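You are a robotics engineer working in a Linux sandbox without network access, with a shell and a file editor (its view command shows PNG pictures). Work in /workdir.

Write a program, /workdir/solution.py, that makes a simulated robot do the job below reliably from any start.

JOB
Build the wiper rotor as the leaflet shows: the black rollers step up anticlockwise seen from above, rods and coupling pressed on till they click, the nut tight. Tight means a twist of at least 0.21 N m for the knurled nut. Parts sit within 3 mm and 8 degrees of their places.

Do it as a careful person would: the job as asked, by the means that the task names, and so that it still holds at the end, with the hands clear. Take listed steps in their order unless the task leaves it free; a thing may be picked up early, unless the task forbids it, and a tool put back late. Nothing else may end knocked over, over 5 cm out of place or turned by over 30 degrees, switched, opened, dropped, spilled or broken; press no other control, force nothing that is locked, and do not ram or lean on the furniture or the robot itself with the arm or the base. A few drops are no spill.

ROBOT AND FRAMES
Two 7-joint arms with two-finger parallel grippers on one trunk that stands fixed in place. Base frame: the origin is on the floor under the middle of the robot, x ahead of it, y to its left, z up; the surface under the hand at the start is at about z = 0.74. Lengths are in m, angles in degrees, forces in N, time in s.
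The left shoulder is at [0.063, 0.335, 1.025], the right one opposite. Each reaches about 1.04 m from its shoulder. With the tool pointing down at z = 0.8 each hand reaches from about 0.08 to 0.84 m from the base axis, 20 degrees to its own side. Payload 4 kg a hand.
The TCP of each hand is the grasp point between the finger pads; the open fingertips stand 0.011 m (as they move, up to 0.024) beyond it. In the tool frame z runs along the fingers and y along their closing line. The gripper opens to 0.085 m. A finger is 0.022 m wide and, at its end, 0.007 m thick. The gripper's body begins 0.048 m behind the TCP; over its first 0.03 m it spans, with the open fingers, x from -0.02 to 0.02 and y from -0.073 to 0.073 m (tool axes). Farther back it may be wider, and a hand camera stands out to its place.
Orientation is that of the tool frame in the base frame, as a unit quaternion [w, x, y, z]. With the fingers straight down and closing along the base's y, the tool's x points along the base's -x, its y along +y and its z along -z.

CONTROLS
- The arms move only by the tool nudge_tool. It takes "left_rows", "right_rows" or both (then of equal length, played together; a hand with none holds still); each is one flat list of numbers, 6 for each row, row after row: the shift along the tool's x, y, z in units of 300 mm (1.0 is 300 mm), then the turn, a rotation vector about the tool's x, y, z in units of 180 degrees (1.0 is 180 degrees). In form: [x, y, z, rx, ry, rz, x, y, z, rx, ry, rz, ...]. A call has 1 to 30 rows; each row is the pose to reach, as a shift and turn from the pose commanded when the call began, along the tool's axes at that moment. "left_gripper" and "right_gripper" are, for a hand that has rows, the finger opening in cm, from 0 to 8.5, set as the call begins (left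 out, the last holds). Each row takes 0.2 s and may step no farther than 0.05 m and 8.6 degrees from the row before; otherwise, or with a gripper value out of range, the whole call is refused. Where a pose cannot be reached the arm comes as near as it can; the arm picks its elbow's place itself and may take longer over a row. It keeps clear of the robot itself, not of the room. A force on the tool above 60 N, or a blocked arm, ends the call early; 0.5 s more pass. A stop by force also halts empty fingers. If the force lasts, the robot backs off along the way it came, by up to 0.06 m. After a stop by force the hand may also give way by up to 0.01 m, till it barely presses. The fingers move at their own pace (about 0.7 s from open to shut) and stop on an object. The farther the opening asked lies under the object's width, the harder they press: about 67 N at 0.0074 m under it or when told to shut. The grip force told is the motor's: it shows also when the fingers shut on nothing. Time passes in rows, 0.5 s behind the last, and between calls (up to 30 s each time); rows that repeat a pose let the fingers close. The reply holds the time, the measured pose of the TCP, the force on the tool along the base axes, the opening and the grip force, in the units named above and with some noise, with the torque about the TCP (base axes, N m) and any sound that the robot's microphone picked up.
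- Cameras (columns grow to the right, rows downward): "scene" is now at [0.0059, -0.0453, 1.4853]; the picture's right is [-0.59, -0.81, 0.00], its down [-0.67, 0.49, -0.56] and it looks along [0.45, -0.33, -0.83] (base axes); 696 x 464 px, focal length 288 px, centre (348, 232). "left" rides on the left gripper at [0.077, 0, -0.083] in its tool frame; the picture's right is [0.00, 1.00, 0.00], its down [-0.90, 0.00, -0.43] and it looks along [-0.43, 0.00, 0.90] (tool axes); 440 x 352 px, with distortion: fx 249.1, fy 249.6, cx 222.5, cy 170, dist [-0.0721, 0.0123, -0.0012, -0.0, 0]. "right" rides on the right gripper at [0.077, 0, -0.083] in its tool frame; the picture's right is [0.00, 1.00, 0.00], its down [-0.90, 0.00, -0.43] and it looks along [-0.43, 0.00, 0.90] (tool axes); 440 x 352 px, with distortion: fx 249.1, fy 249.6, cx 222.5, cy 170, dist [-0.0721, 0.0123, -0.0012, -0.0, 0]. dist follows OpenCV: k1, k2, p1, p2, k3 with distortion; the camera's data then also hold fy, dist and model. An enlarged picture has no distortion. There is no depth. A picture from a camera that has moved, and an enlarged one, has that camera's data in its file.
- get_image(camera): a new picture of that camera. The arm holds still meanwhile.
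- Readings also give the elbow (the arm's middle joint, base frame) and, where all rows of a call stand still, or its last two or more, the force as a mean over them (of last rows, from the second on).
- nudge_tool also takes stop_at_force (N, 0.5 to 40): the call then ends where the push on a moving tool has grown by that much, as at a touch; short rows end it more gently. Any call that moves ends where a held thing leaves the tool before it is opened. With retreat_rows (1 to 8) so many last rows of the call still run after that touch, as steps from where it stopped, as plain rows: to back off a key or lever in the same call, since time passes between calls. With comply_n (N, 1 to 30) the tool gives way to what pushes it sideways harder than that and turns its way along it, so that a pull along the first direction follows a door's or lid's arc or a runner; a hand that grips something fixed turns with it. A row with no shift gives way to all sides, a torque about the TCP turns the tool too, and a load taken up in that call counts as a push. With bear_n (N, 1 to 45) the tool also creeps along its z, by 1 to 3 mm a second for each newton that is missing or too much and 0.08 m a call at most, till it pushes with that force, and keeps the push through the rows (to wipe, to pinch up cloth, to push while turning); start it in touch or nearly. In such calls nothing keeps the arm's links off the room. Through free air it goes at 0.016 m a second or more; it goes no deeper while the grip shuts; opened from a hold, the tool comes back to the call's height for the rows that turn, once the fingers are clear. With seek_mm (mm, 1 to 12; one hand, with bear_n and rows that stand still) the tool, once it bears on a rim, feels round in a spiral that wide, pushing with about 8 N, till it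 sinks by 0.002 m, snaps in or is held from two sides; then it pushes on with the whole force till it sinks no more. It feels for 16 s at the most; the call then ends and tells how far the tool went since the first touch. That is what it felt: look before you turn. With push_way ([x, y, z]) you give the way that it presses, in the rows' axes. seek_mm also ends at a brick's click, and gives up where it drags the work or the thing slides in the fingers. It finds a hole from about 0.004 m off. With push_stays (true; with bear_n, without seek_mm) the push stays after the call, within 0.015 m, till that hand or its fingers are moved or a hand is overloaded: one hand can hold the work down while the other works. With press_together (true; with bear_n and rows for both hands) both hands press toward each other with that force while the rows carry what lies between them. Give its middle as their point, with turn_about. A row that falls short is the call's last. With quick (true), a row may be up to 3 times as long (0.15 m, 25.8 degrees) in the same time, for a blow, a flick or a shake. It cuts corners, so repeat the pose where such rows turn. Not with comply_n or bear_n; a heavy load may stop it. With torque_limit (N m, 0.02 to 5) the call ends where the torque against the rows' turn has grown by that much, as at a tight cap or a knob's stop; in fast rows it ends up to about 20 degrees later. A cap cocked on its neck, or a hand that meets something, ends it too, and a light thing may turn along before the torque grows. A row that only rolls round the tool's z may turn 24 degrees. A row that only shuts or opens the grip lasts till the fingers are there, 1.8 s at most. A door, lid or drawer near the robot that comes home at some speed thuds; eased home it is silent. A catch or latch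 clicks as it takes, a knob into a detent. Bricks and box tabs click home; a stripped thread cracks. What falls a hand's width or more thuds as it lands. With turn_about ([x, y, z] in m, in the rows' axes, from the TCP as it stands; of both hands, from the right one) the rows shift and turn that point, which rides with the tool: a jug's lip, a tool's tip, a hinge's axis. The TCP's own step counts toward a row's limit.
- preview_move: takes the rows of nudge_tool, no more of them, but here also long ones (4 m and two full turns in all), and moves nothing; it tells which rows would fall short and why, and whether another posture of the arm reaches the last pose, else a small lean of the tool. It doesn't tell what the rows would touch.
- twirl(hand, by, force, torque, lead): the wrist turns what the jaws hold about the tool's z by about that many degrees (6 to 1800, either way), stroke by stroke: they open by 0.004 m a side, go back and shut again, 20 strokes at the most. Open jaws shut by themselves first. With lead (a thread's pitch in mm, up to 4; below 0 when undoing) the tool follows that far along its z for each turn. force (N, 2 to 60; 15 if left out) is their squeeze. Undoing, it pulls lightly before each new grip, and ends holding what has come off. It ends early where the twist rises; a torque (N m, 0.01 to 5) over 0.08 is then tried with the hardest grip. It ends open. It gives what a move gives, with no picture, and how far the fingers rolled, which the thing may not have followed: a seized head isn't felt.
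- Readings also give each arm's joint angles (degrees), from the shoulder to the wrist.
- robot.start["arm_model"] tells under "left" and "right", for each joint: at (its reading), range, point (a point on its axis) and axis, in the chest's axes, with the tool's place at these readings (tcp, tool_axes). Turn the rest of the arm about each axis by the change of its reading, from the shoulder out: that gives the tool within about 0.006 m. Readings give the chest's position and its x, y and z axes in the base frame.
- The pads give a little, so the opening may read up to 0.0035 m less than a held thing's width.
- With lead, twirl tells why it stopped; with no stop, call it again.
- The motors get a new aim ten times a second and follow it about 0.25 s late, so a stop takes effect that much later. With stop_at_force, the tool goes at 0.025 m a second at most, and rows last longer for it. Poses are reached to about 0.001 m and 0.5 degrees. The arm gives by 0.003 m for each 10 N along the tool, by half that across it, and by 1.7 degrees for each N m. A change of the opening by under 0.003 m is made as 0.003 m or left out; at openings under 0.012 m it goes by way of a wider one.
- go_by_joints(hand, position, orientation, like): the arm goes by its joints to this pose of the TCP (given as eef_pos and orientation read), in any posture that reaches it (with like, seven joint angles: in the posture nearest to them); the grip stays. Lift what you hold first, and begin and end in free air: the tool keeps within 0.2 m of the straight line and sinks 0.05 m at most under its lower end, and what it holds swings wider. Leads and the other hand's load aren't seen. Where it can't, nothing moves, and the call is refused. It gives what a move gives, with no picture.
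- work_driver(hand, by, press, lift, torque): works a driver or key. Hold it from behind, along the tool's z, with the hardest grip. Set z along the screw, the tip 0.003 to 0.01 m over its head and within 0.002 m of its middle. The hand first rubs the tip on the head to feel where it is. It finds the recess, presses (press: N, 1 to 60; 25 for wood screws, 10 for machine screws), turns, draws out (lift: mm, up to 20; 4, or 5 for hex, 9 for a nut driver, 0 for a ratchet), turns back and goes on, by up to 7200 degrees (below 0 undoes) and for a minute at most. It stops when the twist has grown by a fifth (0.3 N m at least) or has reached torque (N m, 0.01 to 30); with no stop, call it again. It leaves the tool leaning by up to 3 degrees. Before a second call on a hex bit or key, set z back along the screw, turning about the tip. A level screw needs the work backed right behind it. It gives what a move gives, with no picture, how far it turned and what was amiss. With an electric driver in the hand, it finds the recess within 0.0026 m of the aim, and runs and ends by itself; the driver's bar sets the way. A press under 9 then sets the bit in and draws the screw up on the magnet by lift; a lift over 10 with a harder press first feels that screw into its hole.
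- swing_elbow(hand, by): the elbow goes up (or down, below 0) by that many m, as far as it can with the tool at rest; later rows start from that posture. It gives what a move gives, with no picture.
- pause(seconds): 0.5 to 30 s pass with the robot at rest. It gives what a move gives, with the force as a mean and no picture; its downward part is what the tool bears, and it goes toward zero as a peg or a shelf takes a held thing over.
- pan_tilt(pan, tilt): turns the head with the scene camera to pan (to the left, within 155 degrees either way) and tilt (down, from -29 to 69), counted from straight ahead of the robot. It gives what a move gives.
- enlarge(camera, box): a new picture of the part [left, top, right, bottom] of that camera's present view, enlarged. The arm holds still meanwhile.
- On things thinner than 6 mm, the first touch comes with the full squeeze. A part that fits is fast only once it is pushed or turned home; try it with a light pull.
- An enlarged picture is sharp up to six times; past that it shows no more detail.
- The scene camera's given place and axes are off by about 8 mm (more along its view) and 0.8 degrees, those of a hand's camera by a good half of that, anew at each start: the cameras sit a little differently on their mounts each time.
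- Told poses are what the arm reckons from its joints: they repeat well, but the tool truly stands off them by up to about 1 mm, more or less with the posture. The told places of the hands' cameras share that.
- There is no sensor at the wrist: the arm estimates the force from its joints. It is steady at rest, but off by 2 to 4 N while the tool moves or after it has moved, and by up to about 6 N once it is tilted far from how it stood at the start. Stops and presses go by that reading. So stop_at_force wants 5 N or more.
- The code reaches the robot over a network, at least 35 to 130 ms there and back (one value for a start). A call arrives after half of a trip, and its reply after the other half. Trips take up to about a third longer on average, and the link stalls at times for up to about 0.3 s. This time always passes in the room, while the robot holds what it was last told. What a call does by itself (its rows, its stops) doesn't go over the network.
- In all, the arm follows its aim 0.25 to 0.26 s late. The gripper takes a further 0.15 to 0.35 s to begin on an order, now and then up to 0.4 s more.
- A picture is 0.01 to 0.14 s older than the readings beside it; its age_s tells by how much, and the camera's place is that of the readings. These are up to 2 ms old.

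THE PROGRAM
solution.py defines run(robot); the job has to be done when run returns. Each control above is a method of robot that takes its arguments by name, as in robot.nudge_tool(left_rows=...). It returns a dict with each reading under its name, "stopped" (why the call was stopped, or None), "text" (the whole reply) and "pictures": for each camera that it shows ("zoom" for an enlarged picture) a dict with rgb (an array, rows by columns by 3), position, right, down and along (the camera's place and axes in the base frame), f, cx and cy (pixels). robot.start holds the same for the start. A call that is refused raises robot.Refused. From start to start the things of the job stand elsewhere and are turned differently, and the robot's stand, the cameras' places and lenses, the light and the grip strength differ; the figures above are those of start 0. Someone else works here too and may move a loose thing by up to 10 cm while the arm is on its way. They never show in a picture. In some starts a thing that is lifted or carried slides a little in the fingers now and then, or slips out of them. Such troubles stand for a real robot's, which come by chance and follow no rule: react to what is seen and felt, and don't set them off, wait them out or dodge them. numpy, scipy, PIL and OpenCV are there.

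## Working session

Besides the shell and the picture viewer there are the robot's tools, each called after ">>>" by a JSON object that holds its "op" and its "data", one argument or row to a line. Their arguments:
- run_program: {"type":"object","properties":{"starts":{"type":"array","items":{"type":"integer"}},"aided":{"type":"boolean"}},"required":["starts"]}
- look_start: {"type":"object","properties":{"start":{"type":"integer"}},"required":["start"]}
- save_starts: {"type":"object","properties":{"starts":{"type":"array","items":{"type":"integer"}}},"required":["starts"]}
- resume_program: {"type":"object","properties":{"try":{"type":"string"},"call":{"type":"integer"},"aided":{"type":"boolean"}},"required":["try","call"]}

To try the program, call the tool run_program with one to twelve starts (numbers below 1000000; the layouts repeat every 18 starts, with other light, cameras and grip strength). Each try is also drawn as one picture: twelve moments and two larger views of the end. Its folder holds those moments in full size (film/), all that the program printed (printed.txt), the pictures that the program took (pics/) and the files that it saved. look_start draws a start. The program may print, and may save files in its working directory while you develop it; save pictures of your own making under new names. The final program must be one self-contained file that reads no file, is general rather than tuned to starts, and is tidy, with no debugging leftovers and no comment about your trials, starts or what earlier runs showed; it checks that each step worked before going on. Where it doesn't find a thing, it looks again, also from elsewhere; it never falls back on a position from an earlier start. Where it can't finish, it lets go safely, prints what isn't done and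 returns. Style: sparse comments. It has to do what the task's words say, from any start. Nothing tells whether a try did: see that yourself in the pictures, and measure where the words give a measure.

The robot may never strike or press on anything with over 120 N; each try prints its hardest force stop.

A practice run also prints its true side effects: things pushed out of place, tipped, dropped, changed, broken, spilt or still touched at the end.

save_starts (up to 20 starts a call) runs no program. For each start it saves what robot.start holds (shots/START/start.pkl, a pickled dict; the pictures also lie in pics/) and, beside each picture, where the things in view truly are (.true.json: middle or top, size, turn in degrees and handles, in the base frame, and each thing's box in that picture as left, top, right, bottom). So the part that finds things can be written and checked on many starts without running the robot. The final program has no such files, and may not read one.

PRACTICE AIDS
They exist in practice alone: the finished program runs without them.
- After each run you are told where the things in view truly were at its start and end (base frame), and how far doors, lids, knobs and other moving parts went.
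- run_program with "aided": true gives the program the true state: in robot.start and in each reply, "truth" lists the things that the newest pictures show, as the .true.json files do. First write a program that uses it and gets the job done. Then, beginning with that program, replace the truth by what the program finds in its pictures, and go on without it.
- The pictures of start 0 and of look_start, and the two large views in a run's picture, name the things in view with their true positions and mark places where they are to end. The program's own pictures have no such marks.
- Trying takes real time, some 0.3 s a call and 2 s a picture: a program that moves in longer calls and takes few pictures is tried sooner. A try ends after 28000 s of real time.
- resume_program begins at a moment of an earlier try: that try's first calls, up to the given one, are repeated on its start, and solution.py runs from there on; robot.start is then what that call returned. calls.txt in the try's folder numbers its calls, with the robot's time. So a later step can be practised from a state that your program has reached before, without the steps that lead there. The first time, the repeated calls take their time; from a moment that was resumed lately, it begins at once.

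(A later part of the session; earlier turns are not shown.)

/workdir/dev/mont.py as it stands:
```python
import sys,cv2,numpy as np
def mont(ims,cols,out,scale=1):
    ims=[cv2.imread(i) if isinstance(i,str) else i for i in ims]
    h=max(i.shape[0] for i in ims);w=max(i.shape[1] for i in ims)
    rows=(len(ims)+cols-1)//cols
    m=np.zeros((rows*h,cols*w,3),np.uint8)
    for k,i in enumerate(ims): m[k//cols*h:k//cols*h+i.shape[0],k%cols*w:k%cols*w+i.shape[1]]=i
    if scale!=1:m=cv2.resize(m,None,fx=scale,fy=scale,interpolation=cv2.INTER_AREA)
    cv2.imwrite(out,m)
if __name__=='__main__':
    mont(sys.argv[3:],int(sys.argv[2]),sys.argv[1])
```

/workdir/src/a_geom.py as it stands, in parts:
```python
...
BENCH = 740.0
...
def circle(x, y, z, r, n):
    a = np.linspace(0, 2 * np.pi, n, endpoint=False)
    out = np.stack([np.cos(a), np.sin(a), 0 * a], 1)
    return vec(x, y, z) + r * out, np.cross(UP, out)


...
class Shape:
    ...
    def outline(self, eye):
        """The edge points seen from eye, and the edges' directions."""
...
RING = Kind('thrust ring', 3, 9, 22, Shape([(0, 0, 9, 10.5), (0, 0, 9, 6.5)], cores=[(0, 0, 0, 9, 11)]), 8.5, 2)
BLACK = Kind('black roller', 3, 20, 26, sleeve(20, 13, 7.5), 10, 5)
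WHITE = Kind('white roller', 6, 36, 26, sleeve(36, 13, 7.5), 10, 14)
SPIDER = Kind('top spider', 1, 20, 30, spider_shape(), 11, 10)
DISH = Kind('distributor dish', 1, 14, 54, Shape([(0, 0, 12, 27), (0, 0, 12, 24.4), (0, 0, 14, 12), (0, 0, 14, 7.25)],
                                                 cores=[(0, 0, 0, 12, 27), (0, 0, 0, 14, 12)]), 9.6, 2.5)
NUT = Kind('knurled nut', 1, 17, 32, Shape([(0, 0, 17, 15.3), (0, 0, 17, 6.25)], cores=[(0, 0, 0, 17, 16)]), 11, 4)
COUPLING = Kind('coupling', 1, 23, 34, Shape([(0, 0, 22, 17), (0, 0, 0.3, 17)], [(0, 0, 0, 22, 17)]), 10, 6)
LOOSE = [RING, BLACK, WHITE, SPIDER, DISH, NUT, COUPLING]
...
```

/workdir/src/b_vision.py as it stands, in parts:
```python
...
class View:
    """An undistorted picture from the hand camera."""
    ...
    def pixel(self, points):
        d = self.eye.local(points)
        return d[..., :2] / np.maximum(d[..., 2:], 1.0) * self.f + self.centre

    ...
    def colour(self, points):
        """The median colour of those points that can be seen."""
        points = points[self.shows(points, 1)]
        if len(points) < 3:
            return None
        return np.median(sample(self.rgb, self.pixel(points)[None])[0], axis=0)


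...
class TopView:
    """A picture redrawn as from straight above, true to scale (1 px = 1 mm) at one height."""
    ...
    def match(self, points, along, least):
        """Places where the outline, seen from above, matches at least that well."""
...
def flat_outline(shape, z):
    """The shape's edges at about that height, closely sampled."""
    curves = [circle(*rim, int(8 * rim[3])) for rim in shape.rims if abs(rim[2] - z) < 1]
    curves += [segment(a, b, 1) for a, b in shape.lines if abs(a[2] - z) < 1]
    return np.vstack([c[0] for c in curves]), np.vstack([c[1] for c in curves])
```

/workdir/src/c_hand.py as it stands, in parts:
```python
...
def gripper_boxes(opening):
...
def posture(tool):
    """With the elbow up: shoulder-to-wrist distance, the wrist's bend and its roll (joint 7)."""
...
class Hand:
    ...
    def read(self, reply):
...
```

>>> {"op": "run_program", "data": {
  "starts": [0,1,2,5,8,12,13,17]
}}

```text
start 0: the program ran to its end; ended at 17 s after 11 calls; force stops 0; side effects: none; picture: runs/005_start0/film.png
truly, at the start (base frame, m): rotor shaft middle [0.406, -0.404, 0.836], turned -105.0 degrees; thrust ring middle [0.559, -0.084, 0.744], turned -110.0 degrees; short roller middle [0.312, -0.084, 0.75], turned -69.0 degrees; long roller middle [0.327, -0.025, 0.758], turned -45.0 degrees; long roller middle [0.488, 0.114, 0.758], turned 20.0 degrees; thrust ring middle [0.317, 0.078, 0.744], turned -102.0 degrees; long roller middle [0.384, -0.099, 0.758], turned -113.0 degrees; short roller middle [0.502, -0.061, 0.75], turned -170.0 degrees; long roller middle [0.539, -0.007, 0.758], turned -177.0 degrees; thrust ring middle [0.318, 0.026, 0.744], turned 33.0 degrees; long roller middle [0.441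, 0.015, 0.758], turned -103.0 degrees; long roller middle [0.432, -0.072, 0.758], turned 176.0 degrees; short roller middle [0.569, -0.167, 0.75], turned -55.0 degrees; top spider middle [0.453, -0.207, 0.75], turned -14.0 degrees; distributor dish middle [0.226, -0.484, 0.747], turned -95.0 degrees; guide rod middle [0.625, -0.235, 0.807], turned -90.0 degrees
truly, at the end (base frame, m): rotor shaft middle [0.406, -0.404, 0.836], turned -105.0 degrees; thrust ring middle [0.559, -0.084, 0.744], turned -110.0 degrees; short roller middle [0.312, -0.084, 0.75], turned -69.0 degrees; long roller middle [0.327, -0.025, 0.758], turned -45.0 degrees; long roller middle [0.488, 0.114, 0.758], turned 20.0 degrees; thrust ring middle [0.317, 0.078, 0.744], turned -102.0 degrees; long roller middle [0.384, -0.099, 0.758], turned -113.0 degrees; short roller middle [0.502, -0.061, 0.75], turned -170.0 degrees; long roller middle [0.539, -0.007, 0.758], turned -177.0 degrees; thrust ring middle [0.318, 0.026, 0.744], turned 33.0 degrees; long roller middle [0.441, 0.015, 0.758], turned -103.0 degrees; long roller middle [0.432, -0.072, 0.758], turned 176.0 degrees; short roller middle [0.569, -0.167, 0.75], turned -55.0 degrees; top spider middle [0.453, -0.207, 0.75], turned -14.0 degrees; distributor dish middle [0.226, -0.484, 0.747], turned -95.0 degrees; guide rod middle [0.625, -0.235, 0.807], turned -90.0 degrees
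left [ -64.5   43.8 -111.8   86.9   42.3  106.9  175.4] [0.171, 0.5949, 1.3331]
[  33.3   18.2   60.2   86.5  -15.8   84.5 -152.8] [ 24.75600553   6.46022269   0.          86.51175981   2.06777074
  79.29444484 -15.00485667] [ 430.         -399.20971335 1078.6937403 ] [ 464.20444503 -170.         1120.        ]
None [ 26.9   6.4   2.7  86.5   1.5  79.3 -14.7] (540.4785720710606, np.float64(79.29962147816916), -15.124877984078145, np.float64(1.7350675770146462))
[ 32.2  -6.1  -4.   99.2   4.9  80.5 -36.3] (482.97943339455986, np.float64(80.52615893214544), -37.275547197909134, np.float64(5.384784231312323))
[ 25.   12.1   2.4  79.8   2.5  81.  -22.9] (568.0705473713411, np.float64(80.91056221993267), -23.7005784335531, np.float64(3.1272611285450194))
[ 18.7  33.2   4.   47.8  -0.2  91.6 -15.5] (673.5463939116676, np.float64(91.53124871221891), -16.858917007511636, np.float64(2.1719429011972524))

start 1: the program ran to its end; ended at 18 s after 11 calls; force stops 0; side effects: none; picture: runs/005_start1/film.png
truly, at the start (base frame, m): rotor shaft middle [0.733, -0.136, 0.836], turned -170.0 degrees; thrust ring middle [0.374, 0.112, 0.744], turned 93.0 degrees; short roller middle [0.473, -0.126, 0.75], turned -119.0 degrees; long roller middle [0.523, -0.034, 0.758], turned 122.0 degrees; long roller middle [0.524, 0.023, 0.758], turned 89.0 degrees; thrust ring middle [0.555, -0.175, 0.744], turned 100.0 degrees; long roller middle [0.613, -0.064, 0.758], turned 15.0 degrees; short roller middle [0.613, -0.147, 0.75], turned 84.0 degrees; long roller middle [0.465, -0.075, 0.758], turned 61.0 degrees; thrust ring middle [0.355, -0.019, 0.744], turned 115.0 degrees; long roller middle [0.406, -0.13, 0.758], turned -52.0 degrees; long roller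 middle [0.525, -0.112, 0.758], turned -5.0 degrees; short roller middle [0.655, 0.074, 0.75], turned 24.0 degrees; top spider middle [0.48, -0.328, 0.75], turned -98.0 degrees; distributor dish middle [0.43, -0.474, 0.747], turned 82.0 degrees; guide rod middle [0.775, -0.235, 0.807], turned -90.0 degrees
truly, at the end (base frame, m): rotor shaft middle [0.733, -0.136, 0.836], turned -170.0 degrees; thrust ring middle [0.374, 0.112, 0.744], turned 93.0 degrees; short roller middle [0.473, -0.126, 0.75], turned -119.0 degrees; long roller middle [0.523, -0.034, 0.758], turned 122.0 degrees; long roller middle [0.524, 0.023, 0.758], turned 89.0 degrees; thrust ring middle [0.555, -0.175, 0.744], turned 100.0 degrees; long roller middle [0.613, -0.064, 0.758], turned 15.0 degrees; short roller middle [0.613, -0.147, 0.75], turned 84.0 degrees; long roller middle [0.465, -0.075, 0.758], turned 61.0 degrees; thrust ring middle [0.355, -0.019, 0.744], turned 115.0 degrees; long roller middle [0.406, -0.13, 0.758], turned -52.0 degrees; long roller middle [0.525, -0.112, 0.758], turned -5.0 degrees; short roller middle [0.655, 0.074, 0.75], turned 24.0 degrees; top spider middle [0.48, -0.328, 0.75], turned -98.0 degrees; distributor dish middle [0.43, -0.474, 0.747], turned 82.0 degrees; guide rod middle [0.775, -0.235, 0.807], turned -90.0 degrees
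left [ -64.1   43.9 -111.8   86.7   42.3  107.3  175.3] [0.173, 0.5949, 1.332]
[-41.6  30.3 -79.   83.   29.6  90.6 144.6] [ 24.79820994   6.47246795   0.          86.54284505   2.07501048
  79.26499879 -15.04410557] [ 430.         -288.16417318 1066.93729768] [ 460.0695383 -170.        1120.       ]
None [ 19.7   6.6  -6.   86.4   3.   79.3 -15.9] (540.1387716436442, np.float64(79.24545904595306), -15.297829534067114, np.float64(2.24309521896024))
[ 29.6  -6.2  -5.5  99.1   3.9  80.3 -35.3] (482.48122198525465, np.float64(80.26891863606834), -36.498176995014745, np.float64(4.665879302874189))
[ 23.3  12.    0.1  79.9   3.   80.9 -23.7] (567.7974253333891, np.float64(80.89784138466702), -23.911307035185445, np.float64(3.034348747084298))
[ 18.   33.2   2.   47.7   1.2  91.5 -16.4] (673.6513429387711, np.float64(91.41311296499367), -17.20573164038373, np.float64(2.4992460114179136))

start 2: the program ran to its end; ended at 17 s after 11 calls; force stops 0; side effects: none; picture: runs/005_start2/film.png
truly, at the start (base frame, m): rotor shaft middle [0.565, -0.095, 0.836], turned 12.0 degrees; thrust ring middle [0.391, -0.033, 0.744], turned 34.0 degrees; short roller middle [0.495, 0.098, 0.75], turned -29.0 degrees; long roller middle [0.547, 0.068, 0.758], turned 123.0 degrees; long roller middle [0.299, -0.385, 0.758], turned -51.0 degrees; thrust ring middle [0.641, 0.018, 0.744], turned 24.0 degrees; long roller middle [0.277, 0.014, 0.758], turned -105.0 degrees; short roller middle [0.375, 0.084, 0.75], turned -72.0 degrees; long roller middle [0.279, -0.054, 0.758], turned -1.0 degrees; thrust ring middle [0.311, 0.077, 0.744], turned -13.0 degrees; long roller middle [0.348, 0.159, 0.758], turned 2.0 degrees; long roller middle [0.296, -0.208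, 0.758], turned 21.0 degrees; short roller middle [0.378, -0.372, 0.75], turned 13.0 degrees; top spider middle [0.401, -0.13, 0.75], turned 118.0 degrees; distributor dish middle [0.558, -0.223, 0.747], turned 10.0 degrees; guide rod middle [0.675, -0.185, 0.807], turned -90.0 degrees
truly, at the end (base frame, m): rotor shaft middle [0.565, -0.095, 0.836], turned 12.0 degrees; thrust ring middle [0.391, -0.033, 0.744], turned 34.0 degrees; short roller middle [0.495, 0.098, 0.75], turned -29.0 degrees; long roller middle [0.547, 0.068, 0.758], turned 123.0 degrees; long roller middle [0.299, -0.385, 0.758], turned -51.0 degrees; thrust ring middle [0.641, 0.018, 0.744], turned 24.0 degrees; long roller middle [0.277, 0.014, 0.758], turned -105.0 degrees; short roller middle [0.375, 0.084, 0.75], turned -72.0 degrees; long roller middle [0.279, -0.054, 0.758], turned -1.0 degrees; thrust ring middle [0.311, 0.077, 0.744], turned -13.0 degrees; long roller middle [0.348, 0.159, 0.758], turned 2.0 degrees; long roller middle [0.296, -0.208, 0.758], turned 21.0 degrees; short roller middle [0.378, -0.372, 0.75], turned 13.0 degrees; top spider middle [0.401, -0.13, 0.75], turned 118.0 degrees; distributor dish middle [0.558, -0.223, 0.747], turned 10.0 degrees; guide rod middle [0.675, -0.185, 0.807], turned -90.0 degrees
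left [ -64.1   43.8 -111.9   86.8   42.4  107.2  175.4] [0.1732, 0.5939, 1.3329]
[-104.1  -33.8  -62.1  104.2  -29.6   92.8 -135. ] [ 24.74234378   6.4699414    0.          86.48036749   2.07211383
  79.32510488 -14.98615571] [ 329.27337728 -313.90091318 1073.70799358] [ 430.         -170.         1165.09939017]
None [ 21.2   6.8  -4.   86.3   2.4  79.4 -15.3] (540.6746346513214, np.float64(79.30797154119146), -14.86042729146329, np.float64(1.791147016536203))
[ 25.7  -6.3  -9.4  99.3   4.   80.  -35.6] (481.5486794957643, np.float64(80.11538618601313), -37.56802943495364, np.float64(5.3322831018945))
[ 23.1  12.2  -0.1  79.7   3.1  81.2 -23.6] (568.2177814367045, np.float64(81.18978007021104), -23.82591453980536, np.float64(3.1034420933486975))
[ 17.9  33.1   1.7  47.8   1.4  91.3 -16.5] (673.6056497983916, np.float64(91.2933391691884), -17.156470502822504, np.float64(2.415812976871613))

start 5: the program ran to its end; ended at 18 s after 11 calls; force stops 0; side effects: none; picture: runs/005_start5/film.png
truly, at the start (base frame, m): rotor shaft middle [0.48, -0.132, 0.836], turned -88.0 degrees; thrust ring middle [0.619, -0.134, 0.744], turned -175.0 degrees; short roller middle [0.456, 0.198, 0.75], turned 2.0 degrees; long roller middle [0.472, 0.114, 0.758], turned -100.0 degrees; long roller middle [0.437, 0.006, 0.758], turned -98.0 degrees; thrust ring middle [0.303, -0.116, 0.744], turned -100.0 degrees; long roller middle [0.325, -0.008, 0.758], turned -154.0 degrees; short roller middle [0.275, 0.04, 0.75], turned -90.0 degrees; long roller middle [0.319, 0.155, 0.758], turned -161.0 degrees; thrust ring middle [0.33, 0.05, 0.744], turned -168.0 degrees; long roller middle [0.355, -0.1, 0.758], turned -139.0 degrees; long roller middle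 [0.204, 0.08, 0.758], turned -32.0 degrees; short roller middle [0.592, -0.062, 0.75], turned -128.0 degrees; top spider middle [0.436, -0.39, 0.75], turned 111.0 degrees; distributor dish middle [0.496, -0.271, 0.747], turned 37.0 degrees; guide rod middle [0.625, -0.185, 0.807], turned -90.0 degrees
truly, at the end (base frame, m): rotor shaft middle [0.48, -0.132, 0.836], turned -88.0 degrees; thrust ring middle [0.619, -0.134, 0.744], turned -175.0 degrees; short roller middle [0.456, 0.198, 0.75], turned 2.0 degrees; long roller middle [0.472, 0.114, 0.758], turned -100.0 degrees; long roller middle [0.437, 0.006, 0.758], turned -98.0 degrees; thrust ring middle [0.303, -0.116, 0.744], turned -100.0 degrees; long roller middle [0.325, -0.008, 0.758], turned -154.0 degrees; short roller middle [0.275, 0.04, 0.75], turned -90.0 degrees; long roller middle [0.319, 0.155, 0.758], turned -161.0 degrees; thrust ring middle [0.33, 0.05, 0.744], turned -168.0 degrees; long roller middle [0.355, -0.1, 0.758], turned -139.0 degrees; long roller middle [0.204, 0.08, 0.758], turned -32.0 degrees; short roller middle [0.592, -0.062, 0.75], turned -128.0 degrees; top spider middle [0.436, -0.39, 0.75], turned 111.0 degrees; distributor dish middle [0.496, -0.271, 0.747], turned 37.0 degrees; guide rod middle [0.625, -0.185, 0.807], turned -90.0 degrees
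left [ -63.8   43.8 -111.6   86.8   42.5  107.2  175.1] [0.174, 0.5939, 1.3329]
[  59.1   19.4   80.2   91.6  -19.2   85.2 -157.7] [ 24.71815479   6.49300647   0.          86.55525551   2.05887689
  79.22279465 -14.9707063 ] [ 430.         -322.58570461 1071.06304016] [ 441.43937094 -170.         1120.        ]
None [ 26.7   6.5   2.1  86.5   1.9  79.4 -15. ] (540.0922750445402, np.float64(79.25763925058256), -15.46959842467826, np.float64(2.219279339871378))
[ 31.5  -6.3  -4.   99.2   4.4  80.2 -35.7] (482.33507790473834, np.float64(80.23615092430433), -36.65199555069864, np.float64(4.923155081114445))
[ 24.7  12.    2.   80.1   2.7  80.7 -23.1] (566.8966340647198, np.float64(80.65725513275052), -23.68902343989699, np.float64(3.1716902589006475))
[ 18.6  33.2   3.6  47.8   0.1  91.5 -15.7] (673.5714748825435, np.float64(91.49922501612907), -16.966420015673794, np.float64(2.2964720728096784))

start 8: the program ran to its end; ended at 16 s after 11 calls; force stops 0; side effects: none; picture: runs/005_start8/film.png
truly, at the start (base frame, m): rotor shaft middle [0.682, -0.119, 0.836], turned 175.0 degrees; thrust ring middle [0.588, 0.126, 0.744], turned 124.0 degrees; short roller middle [0.467, 0.087, 0.75], turned 154.0 degrees; long roller middle [0.726, 0.09, 0.758], turned 109.0 degrees; long roller middle [0.393, -0.387, 0.758], turned -126.0 degrees; thrust ring middle [0.514, 0.08, 0.744], turned -23.0 degrees; long roller middle [0.783, -0.063, 0.758], turned -130.0 degrees; short roller middle [0.375, -0.155, 0.75], turned -106.0 degrees; long roller middle [0.674, 0.158, 0.758], turned -4.0 degrees; thrust ring middle [0.474, 0.14, 0.744], turned -22.0 degrees; long roller middle [0.476, 0.0, 0.758], turned 64.0 degrees; long roller middle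 [0.664, -0.014, 0.758], turned 42.0 degrees; short roller middle [0.573, -0.119, 0.75], turned 107.0 degrees; top spider middle [0.479, -0.291, 0.75], turned -86.0 degrees; distributor dish middle [0.496, -0.13, 0.747], turned -5.0 degrees; guide rod middle [0.775, -0.185, 0.807], turned -90.0 degrees
truly, at the end (base frame, m): rotor shaft middle [0.682, -0.119, 0.836], turned 175.0 degrees; thrust ring middle [0.588, 0.126, 0.744], turned 124.0 degrees; short roller middle [0.467, 0.087, 0.75], turned 154.0 degrees; long roller middle [0.726, 0.09, 0.758], turned 109.0 degrees; long roller middle [0.393, -0.387, 0.758], turned -126.0 degrees; thrust ring middle [0.514, 0.08, 0.744], turned -23.0 degrees; long roller middle [0.783, -0.063, 0.758], turned -130.0 degrees; short roller middle [0.375, -0.155, 0.75], turned -106.0 degrees; long roller middle [0.674, 0.158, 0.758], turned -4.0 degrees; thrust ring middle [0.474, 0.14, 0.744], turned -22.0 degrees; long roller middle [0.476, 0.0, 0.758], turned 64.0 degrees; long roller middle [0.664, -0.014, 0.758], turned 42.0 degrees; short roller middle [0.573, -0.119, 0.75], turned 107.0 degrees; top spider middle [0.479, -0.291, 0.75], turned -86.0 degrees; distributor dish middle [0.496, -0.13, 0.747], turned -5.0 degrees; guide rod middle [0.775, -0.185, 0.807], turned -90.0 degrees
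left [ -64.2   43.9 -111.8   86.8   42.4  107.2  175.2] [0.1722, 0.5951, 1.332]
[  26.6   24.6   49.9   91.7  -19.4   72.8 -153.5] [ 24.75842313   6.45386735   0.          86.51716603   2.06874057
  79.29156631 -14.99954341] [ 430.         -385.11556817 1000.95907368] [ 494.9914199 -170.        1120.       ]
None [ 25.2   6.4   0.7  86.5   1.7  79.4 -15. ] (540.9380654748793, np.float64(79.46158485096242), -15.197124360185242, np.float64(1.8133524736514954))
[ 30.1  -6.3  -5.3  99.5   4.5  79.8 -35.8] (481.1667776400728, np.float64(79.98380868049637), -36.99090210530042, np.float64(5.20989814283984))
[ 23.8  12.2   0.6  79.8   3.   81.1 -23.7] (568.3677643671098, np.float64(81.15201289129851), -24.130725276805002, np.float64(3.178751961230788))
[ 18.1  33.3   2.3  47.4   1.1  91.7 -15.8] (674.4175720832291, np.float64(91.64786049268972), -16.71543994831712, np.float64(2.4658348739860503))

start 12: the program ran to its end; ended at 18 s after 11 calls; force stops 0; side effects: none; picture: runs/005_start12/film.png
truly, at the start (base frame, m): rotor shaft middle [0.55, -0.142, 0.836], turned 89.0 degrees; thrust ring middle [0.364, 0.008, 0.744], turned 159.0 degrees; short roller middle [0.52, -0.289, 0.75], turned -38.0 degrees; long roller middle [0.377, -0.222, 0.758], turned 162.0 degrees; long roller middle [0.361, -0.057, 0.758], turned 152.0 degrees; thrust ring middle [0.664, -0.114, 0.744], turned -46.0 degrees; long roller middle [0.434, -0.213, 0.758], turned 72.0 degrees; short roller middle [0.317, -0.115, 0.75], turned 154.0 degrees; long roller middle [0.563, 0.019, 0.758], turned 146.0 degrees; thrust ring middle [0.565, -0.355, 0.744], turned -105.0 degrees; long roller middle [0.284, -0.164, 0.758], turned -163.0 degrees; long roller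 middle [0.467, -0.31, 0.758], turned 49.0 degrees; short roller middle [0.294, -0.262, 0.75], turned -41.0 degrees; top spider middle [0.387, -0.514, 0.75], turned 10.0 degrees; distributor dish middle [0.625, -0.466, 0.747], turned 100.0 degrees; guide rod middle [0.675, -0.285, 0.807], turned -90.0 degrees
truly, at the end (base frame, m): rotor shaft middle [0.55, -0.142, 0.836], turned 89.0 degrees; thrust ring middle [0.364, 0.008, 0.744], turned 159.0 degrees; short roller middle [0.52, -0.289, 0.75], turned -38.0 degrees; long roller middle [0.377, -0.222, 0.758], turned 162.0 degrees; long roller middle [0.361, -0.057, 0.758], turned 152.0 degrees; thrust ring middle [0.664, -0.114, 0.744], turned -46.0 degrees; long roller middle [0.434, -0.213, 0.758], turned 72.0 degrees; short roller middle [0.317, -0.115, 0.75], turned 154.0 degrees; long roller middle [0.563, 0.019, 0.758], turned 146.0 degrees; thrust ring middle [0.565, -0.355, 0.744], turned -105.0 degrees; long roller middle [0.284, -0.164, 0.758], turned -163.0 degrees; long roller middle [0.467, -0.31, 0.758], turned 49.0 degrees; short roller middle [0.294, -0.262, 0.75], turned -41.0 degrees; top spider middle [0.387, -0.514, 0.75], turned 10.0 degrees; distributor dish middle [0.625, -0.466, 0.747], turned 100.0 degrees; guide rod middle [0.675, -0.285, 0.807], turned -90.0 degrees
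left [ -64.1   43.9 -111.7   86.9   42.5  107.1  175.1] [0.1729, 0.5951, 1.3321]
[  25.7   20.2   55.2   94.2  -17.2   74.6 -147.5] [ 24.76806409   6.4814869    0.          86.51953813   2.06733568
  79.27033378 -15.00910272] [ 430.         -428.81174177 1023.24655743] [ 467.36969084 -170.         1120.        ]
None [ 24.6   6.4  -0.1  86.6   2.1  79.2 -15.1] (540.2263653002004, np.float64(79.31093772758223), -15.394784399013263, np.float64(2.094252604676777))
[ 29.3  -6.   -6.1  99.1   4.2  80.3 -35.6] (482.98231105060586, np.float64(80.41959754250946), -36.942439088074934, np.float64(4.997791114921588))
[ 22.9  12.   -0.3  79.8   3.   81.  -23.7] (568.2505830223831, np.float64(81.03367372911576), -23.85096786620088, np.float64(3.0265587218662295))
[ 17.8  33.2   1.5  47.8   1.5  91.4 -16.1] (673.0791558422035, np.float64(91.22262543896281), -16.753105882610257, np.float64(2.4679770277704645))

start 13: the program ran to its end; ended at 17 s after 11 calls; force stops 0; side effects: none; picture: runs/005_start13/film.png
truly, at the start (base frame, m): rotor shaft middle [0.517, -0.153, 0.836], turned -105.0 degrees; thrust ring middle [0.632, -0.177, 0.744], turned -83.0 degrees; short roller middle [0.384, -0.105, 0.75], turned 91.0 degrees; long roller middle [0.743, 0.039, 0.758], turned 31.0 degrees; long roller middle [0.514, -0.03, 0.758], turned -37.0 degrees; thrust ring middle [0.553, -0.312, 0.744], turned 16.0 degrees; long roller middle [0.621, -0.032, 0.758], turned -32.0 degrees; short roller middle [0.529, 0.03, 0.75], turned 164.0 degrees; long roller middle [0.391, -0.024, 0.758], turned 177.0 degrees; thrust ring middle [0.348, -0.241, 0.744], turned -36.0 degrees; long roller middle [0.629, -0.086, 0.758], turned 164.0 degrees; long roller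 middle [0.392, -0.156, 0.758], turned 111.0 degrees; short roller middle [0.679, -0.142, 0.75], turned -51.0 degrees; top spider middle [0.438, -0.307, 0.75], turned -97.0 degrees; distributor dish middle [0.403, -0.484, 0.747], turned -76.0 degrees; guide rod middle [0.725, -0.285, 0.807], turned -90.0 degrees
truly, at the end (base frame, m): rotor shaft middle [0.517, -0.153, 0.836], turned -105.0 degrees; thrust ring middle [0.632, -0.177, 0.744], turned -83.0 degrees; short roller middle [0.384, -0.105, 0.75], turned 91.0 degrees; long roller middle [0.743, 0.039, 0.758], turned 31.0 degrees; long roller middle [0.514, -0.03, 0.758], turned -37.0 degrees; thrust ring middle [0.553, -0.312, 0.744], turned 16.0 degrees; long roller middle [0.621, -0.032, 0.758], turned -32.0 degrees; short roller middle [0.529, 0.03, 0.75], turned 164.0 degrees; long roller middle [0.391, -0.024, 0.758], turned 177.0 degrees; thrust ring middle [0.348, -0.241, 0.744], turned -36.0 degrees; long roller middle [0.629, -0.086, 0.758], turned 164.0 degrees; long roller middle [0.392, -0.156, 0.758], turned 111.0 degrees; short roller middle [0.679, -0.142, 0.75], turned -51.0 degrees; top spider middle [0.438, -0.307, 0.75], turned -97.0 degrees; distributor dish middle [0.403, -0.484, 0.747], turned -76.0 degrees; guide rod middle [0.725, -0.285, 0.807], turned -90.0 degrees
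left [ -64.4   44.  -111.9   86.7   42.4  107.   175.5] [0.1719, 0.5959, 1.3321]
[121.7 -30.7  91.8  97.   30.9  83.  146.2] [ 24.75465503   6.45752259   0.          86.54651091   2.07048267
  79.25484796 -15.00594278] [ 409.49323794 -323.14871422 1045.76518786] [ 437.01232873 -170.         1180.40096819]
None [ 27.2   6.3   2.6  86.7   1.9  79.2 -14.7] (539.5098292599537, np.float64(79.17760233597426), -15.118489989576013, np.float64(2.2340925349907397))
[ 32.1  -6.2  -3.5  99.2   4.3  80.2 -36.5] (483.0820298441169, np.float64(80.26065070780119), -37.3165647155671, np.float64(4.732482685520861))
[ 25.3  12.1   2.4  79.8   2.7  81.1 -23.3] (568.0771976039498, np.float64(81.01648404868057), -24.01741854709516, np.float64(3.3688463978645844))
[ 18.8  33.1   4.   47.9  -0.1  91.4 -15.4] (673.5533690925142, np.float64(91.34971318132085), -16.76789721913682, np.float64(2.2419539552438104))

start 17: the program ran to its end; ended at 17 s after 11 calls; force stops 0; side effects: none; picture: runs/005_start17/film.png
truly, at the start (base frame, m): rotor shaft middle [0.532, -0.142, 0.836], turned -88.0 degrees; thrust ring middle [0.386, -0.091, 0.744], turned -63.0 degrees; short roller middle [0.369, 0.008, 0.75], turned -77.0 degrees; long roller middle [0.431, 0.001, 0.758], turned 32.0 degrees; long roller middle [0.371, 0.069, 0.758], turned -96.0 degrees; thrust ring middle [0.612, -0.01, 0.744], turned -98.0 degrees; long roller middle [0.43, 0.111, 0.758], turned -50.0 degrees; short roller middle [0.671, -0.266, 0.75], turned 131.0 degrees; long roller middle [0.569, -0.026, 0.758], turned -92.0 degrees; thrust ring middle [0.525, -0.046, 0.744], turned 167.0 degrees; long roller middle [0.42, -0.146, 0.758], turned 144.0 degrees; long roller middle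 [0.581, 0.036, 0.758], turned -145.0 degrees; short roller middle [0.49, -0.309, 0.75], turned -75.0 degrees; top spider middle [0.363, -0.254, 0.75], turned -147.0 degrees; distributor dish middle [0.379, -0.396, 0.747], turned -3.0 degrees; guide rod middle [0.725, -0.235, 0.807], turned -90.0 degrees
truly, at the end (base frame, m): rotor shaft middle [0.532, -0.142, 0.836], turned -88.0 degrees; thrust ring middle [0.386, -0.091, 0.744], turned -63.0 degrees; short roller middle [0.369, 0.008, 0.75], turned -77.0 degrees; long roller middle [0.431, 0.001, 0.758], turned 32.0 degrees; long roller middle [0.371, 0.069, 0.758], turned -96.0 degrees; thrust ring middle [0.612, -0.01, 0.744], turned -98.0 degrees; long roller middle [0.43, 0.111, 0.758], turned -50.0 degrees; short roller middle [0.671, -0.266, 0.75], turned 131.0 degrees; long roller middle [0.569, -0.026, 0.758], turned -92.0 degrees; thrust ring middle [0.525, -0.046, 0.744], turned 167.0 degrees; long roller middle [0.42, -0.146, 0.758], turned 144.0 degrees; long roller middle [0.581, 0.036, 0.758], turned -145.0 degrees; short roller middle [0.49, -0.309, 0.75], turned -75.0 degrees; top spider middle [0.363, -0.254, 0.75], turned -147.0 degrees; distributor dish middle [0.379, -0.396, 0.747], turned -3.0 degrees; guide rod middle [0.725, -0.235, 0.807], turned -90.0 degrees
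left [ -64.2   43.9 -111.7   86.9   42.5  107.1  175.1] [0.172, 0.595, 1.3321]
[  49.    25.1   79.2   91.5  -24.8   83.9 -148. ] [ 24.79018753   6.4621279    0.          86.52604277   2.07084376
  79.28552637 -15.04239632] [ 430.         -358.05539205 1049.07419151] [ 458.46879839 -170.         1120.        ]
None [ 25.7   6.5   1.5  86.5   1.6  79.4 -14.7] (540.4264919868708, np.float64(79.36429432007823), -15.12710643202426, np.float64(1.8041821218460194))
[ 30.9  -6.3  -4.8  99.4   4.5  80.  -35.6] (481.2636477403972, np.float64(80.02046206321857), -36.78596215708666, np.float64(5.205824639458877))
[ 24.1  12.1   1.3  79.7   2.8  81.2 -23.5] (568.6935932159805, np.float64(81.24204704812657), -23.94249162579227, np.float64(3.1491135669074484))
[ 18.5  33.3   3.   47.3   0.7  91.8 -16.2] (674.6295582576957, np.float64(91.80018023268391), -17.391676570361177, np.float64(2.5948177181348133))
```

```bash
cd /workdir
cat > dev/load.py <<'E'
import glob,pickle,json,sys,time
for _f in sorted(glob.glob('/workdir/src/*.py')): exec(open(_f).read())
sys.path.insert(0,'/workdir/dev')
from mont import mont
np.set_printoptions(precision=2,suppress=True,linewidth=200)
def truth(s):
    th={}
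    for c in ['scene','left','right']:
        for t in json.load(open(f'/workdir/shots/{s%18}/pics/000_{c}.true.json'))['things']: th[(t['name'],tuple(t['centre']))]=t
    return list(th.values())
def draw(v,items,k=1):
    im=cv2.resize(v.rgb[...,::-1],None,fx=k,fy=k,interpolation=cv2.INTER_CUBIC)
    for shape,pose in items:
        X,_=v.outline(shape,pose)
        for u in (v.pixel(pose(X))+.5)*k-.5:
            cv2.circle(im,tuple(np.round(u*16).astype(int)),10,(0,0,255),-1,cv2.LINE_AA,4)
    return im
E
cat > dev/t5.py <<'E'
exec(open('/workdir/dev/load.py').read())
names={'thrust ring':RING,'short roller':BLACK,'long roller':WHITE,'top spider':SPIDER,'distributor dish':DISH}
rows={k:[] for k in LOOSE};false={k:[] for k in LOOSE}
for s in [0,1,2,5,8,12,13,17]:
    pics=pickle.load(open(f'runs/005_start{s}/pics.pkl','rb'));T=truth(s)
    t0=time.time()
    for pic in pics:
        v=View(pic,np.zeros(6));v.boxes=gripper_boxes(85)
        px=v.rgb.reshape(-1,3).astype(float);g=np.log((px[:,1]+5)/(px[:,0]+5));mat=np.median(px[g>0.12],0)
        for k in LOOSE:
            z=max(r[2] for r in k.shape.rims) if k is not DISH else 12
            tv=TopView(v,BENCH+z)
            for sc,p in tv.match(*flat_outline(k.shape,z),0.4):
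                c=v.colour(circle(p[0],p[1],BENCH+k.height,k.face,24)[0])
                if c is None: continue
                l=np.log((c+3)/(mat+3));f=[sc,l.mean(),l[0]-l[1],l[1]-l[2]]
                near=[t for t in T if np.hypot(t['centre'][0]*1000-p[0],t['centre'][1]*1000-p[1])<(22 if t['name']=='top spider' else 12) and names.get(t['name']) is k]
                if near or (k in(NUT,COUPLING) and f[3]>.3 and sc>.6): rows[k].append(f+[s])
                else: false[k].append(f+[s,p[0],p[1]])
    print(s,mat,round(time.time()-t0,1))
for k in LOOSE:
    a=np.array(rows[k]);print(k.label,len(a),'min',a.min(0)[:4],'p10',np.percentile(a,10,0)[:4],'max',a.max(0)[:4])
    f=np.array(false[k]);lo,hi=a.min(0)[1:4]-[.2,.1,.1],a.max(0)[1:4]+[.2,.1,.1]
    if len(f):
        f=f[((f[:,1:4]>lo)&(f[:,1:4]<hi)).all(1)];print('  false',len(f),f[np.argsort(-f[:,0])][:3].round(2).tolist())
E
python3 dev/t5.py; python3 dev/mont.py pics/a.png 4 runs/005_start8/pics/*zoom.png runs/005_start0/pics/*zoom.png
```

```text
0 [74. 85. 72.] 2.2
1 [69. 82. 75.] 2.3
2 [68. 84. 72.] 2.3
5 [81. 98. 83.] 2.4
8 [81. 92. 75.] 2.5
12 [76. 88. 71.] 2.4
13 [66. 81. 70.] 2.5
17 [64. 80. 68.] 2.4
thrust ring 56 min [ 0.41  0.06  0.19 -0.04] p10 [0.95 0.42 0.26 0.14] max [0.99 1.27 0.65 0.39]
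  false 332 [[0.91, 0.36, 0.26, -0.09, 12.0, 393.41, -554.8], [0.9, 0.43, 0.26, -0.1, 12.0, 391.93, -553.32], [0.89, 0.85, 0.22, -0.13, 0.0, 421.84, -162.9]]
black roller 62 min [ 0.46 -0.89  0.12 -0.18] p10 [ 0.64 -0.52  0.16 -0.17] max [ 0.89  0.01  0.36 -0.06]
  false 30 [[0.96, 0.1, 0.24, -0.08, 1.0, 432.55, -477.51], [0.95, 0.08, 0.23, -0.08, 1.0, 432.76, -478.48], [0.94, 0.15, 0.27, -0.1, 12.0, 626.05, -470.02]]
white roller 98 min [ 0.4   0.77  0.17 -0.38] p10 [ 0.94  0.8   0.18 -0.13] max [ 0.98  1.45  0.52 -0.07]
  false 80 [[0.95, 0.98, 0.21, -0.13, 0.0, 458.76, -194.26], [0.93, 0.79, 0.22, -0.12, 0.0, 458.51, -194.52], [0.93, 0.69, 0.23, -0.12, 0.0, 451.3, -192.84]]
top spider 22 min [ 0.76  0.36  0.18 -0.14] p10 [ 0.86  0.48  0.2  -0.12] max [ 0.97  1.1   0.26 -0.08]
  false 227 [[0.98, 0.94, 0.2, -0.1, 1.0, 412.76, -131.48], [0.98, 0.8, 0.19, -0.08, 1.0, 528.77, -111.48], [0.98, 0.8, 0.19, -0.08, 1.0, 412.19, -131.96]]
distributor dish 18 min [ 0.6  -0.05  0.21 -0.12] p10 [ 0.7   0.08  0.22 -0.11] max [ 0.95  0.59  0.34 -0.07]
  false 4 [[0.84, 0.08, 0.27, -0.1, 8.0, 508.15, -131.75], [0.8, 0.09, 0.23, -0.11, 8.0, 507.03, -135.2], [0.74, 0.31, 0.23, -0.12, 8.0, 506.06, -138.34]]
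knurled nut 27 min [0.61 0.16 0.31 0.39] p10 [0.61 0.24 0.36 0.45] max [0.99 0.67 0.43 1.42]
  false 10 [[0.6, 0.36, 0.39, 1.08, 1.0, 394.36, -229.57], [0.59, 0.35, 0.4, 1.18, 13.0, 721.42, -205.23], [0.58, 0.21, 0.39, 0.53, 8.0, 484.23, 128.55]]
coupling 30 min [0.87 0.12 0.36 0.42] p10 [0.89 0.21 0.37 0.46] max [0.99 0.67 0.44 1.46]
  false 6 [[0.6, 0.2, 0.38, 1.21, 13.0, 721.5, -203.29], [0.56, 0.44, 0.37, 0.49, 17.0, 531.86, -250.44], [0.56, -0.03, 0.42, 1.24, 12.0, 607.99, -537.97]]
```

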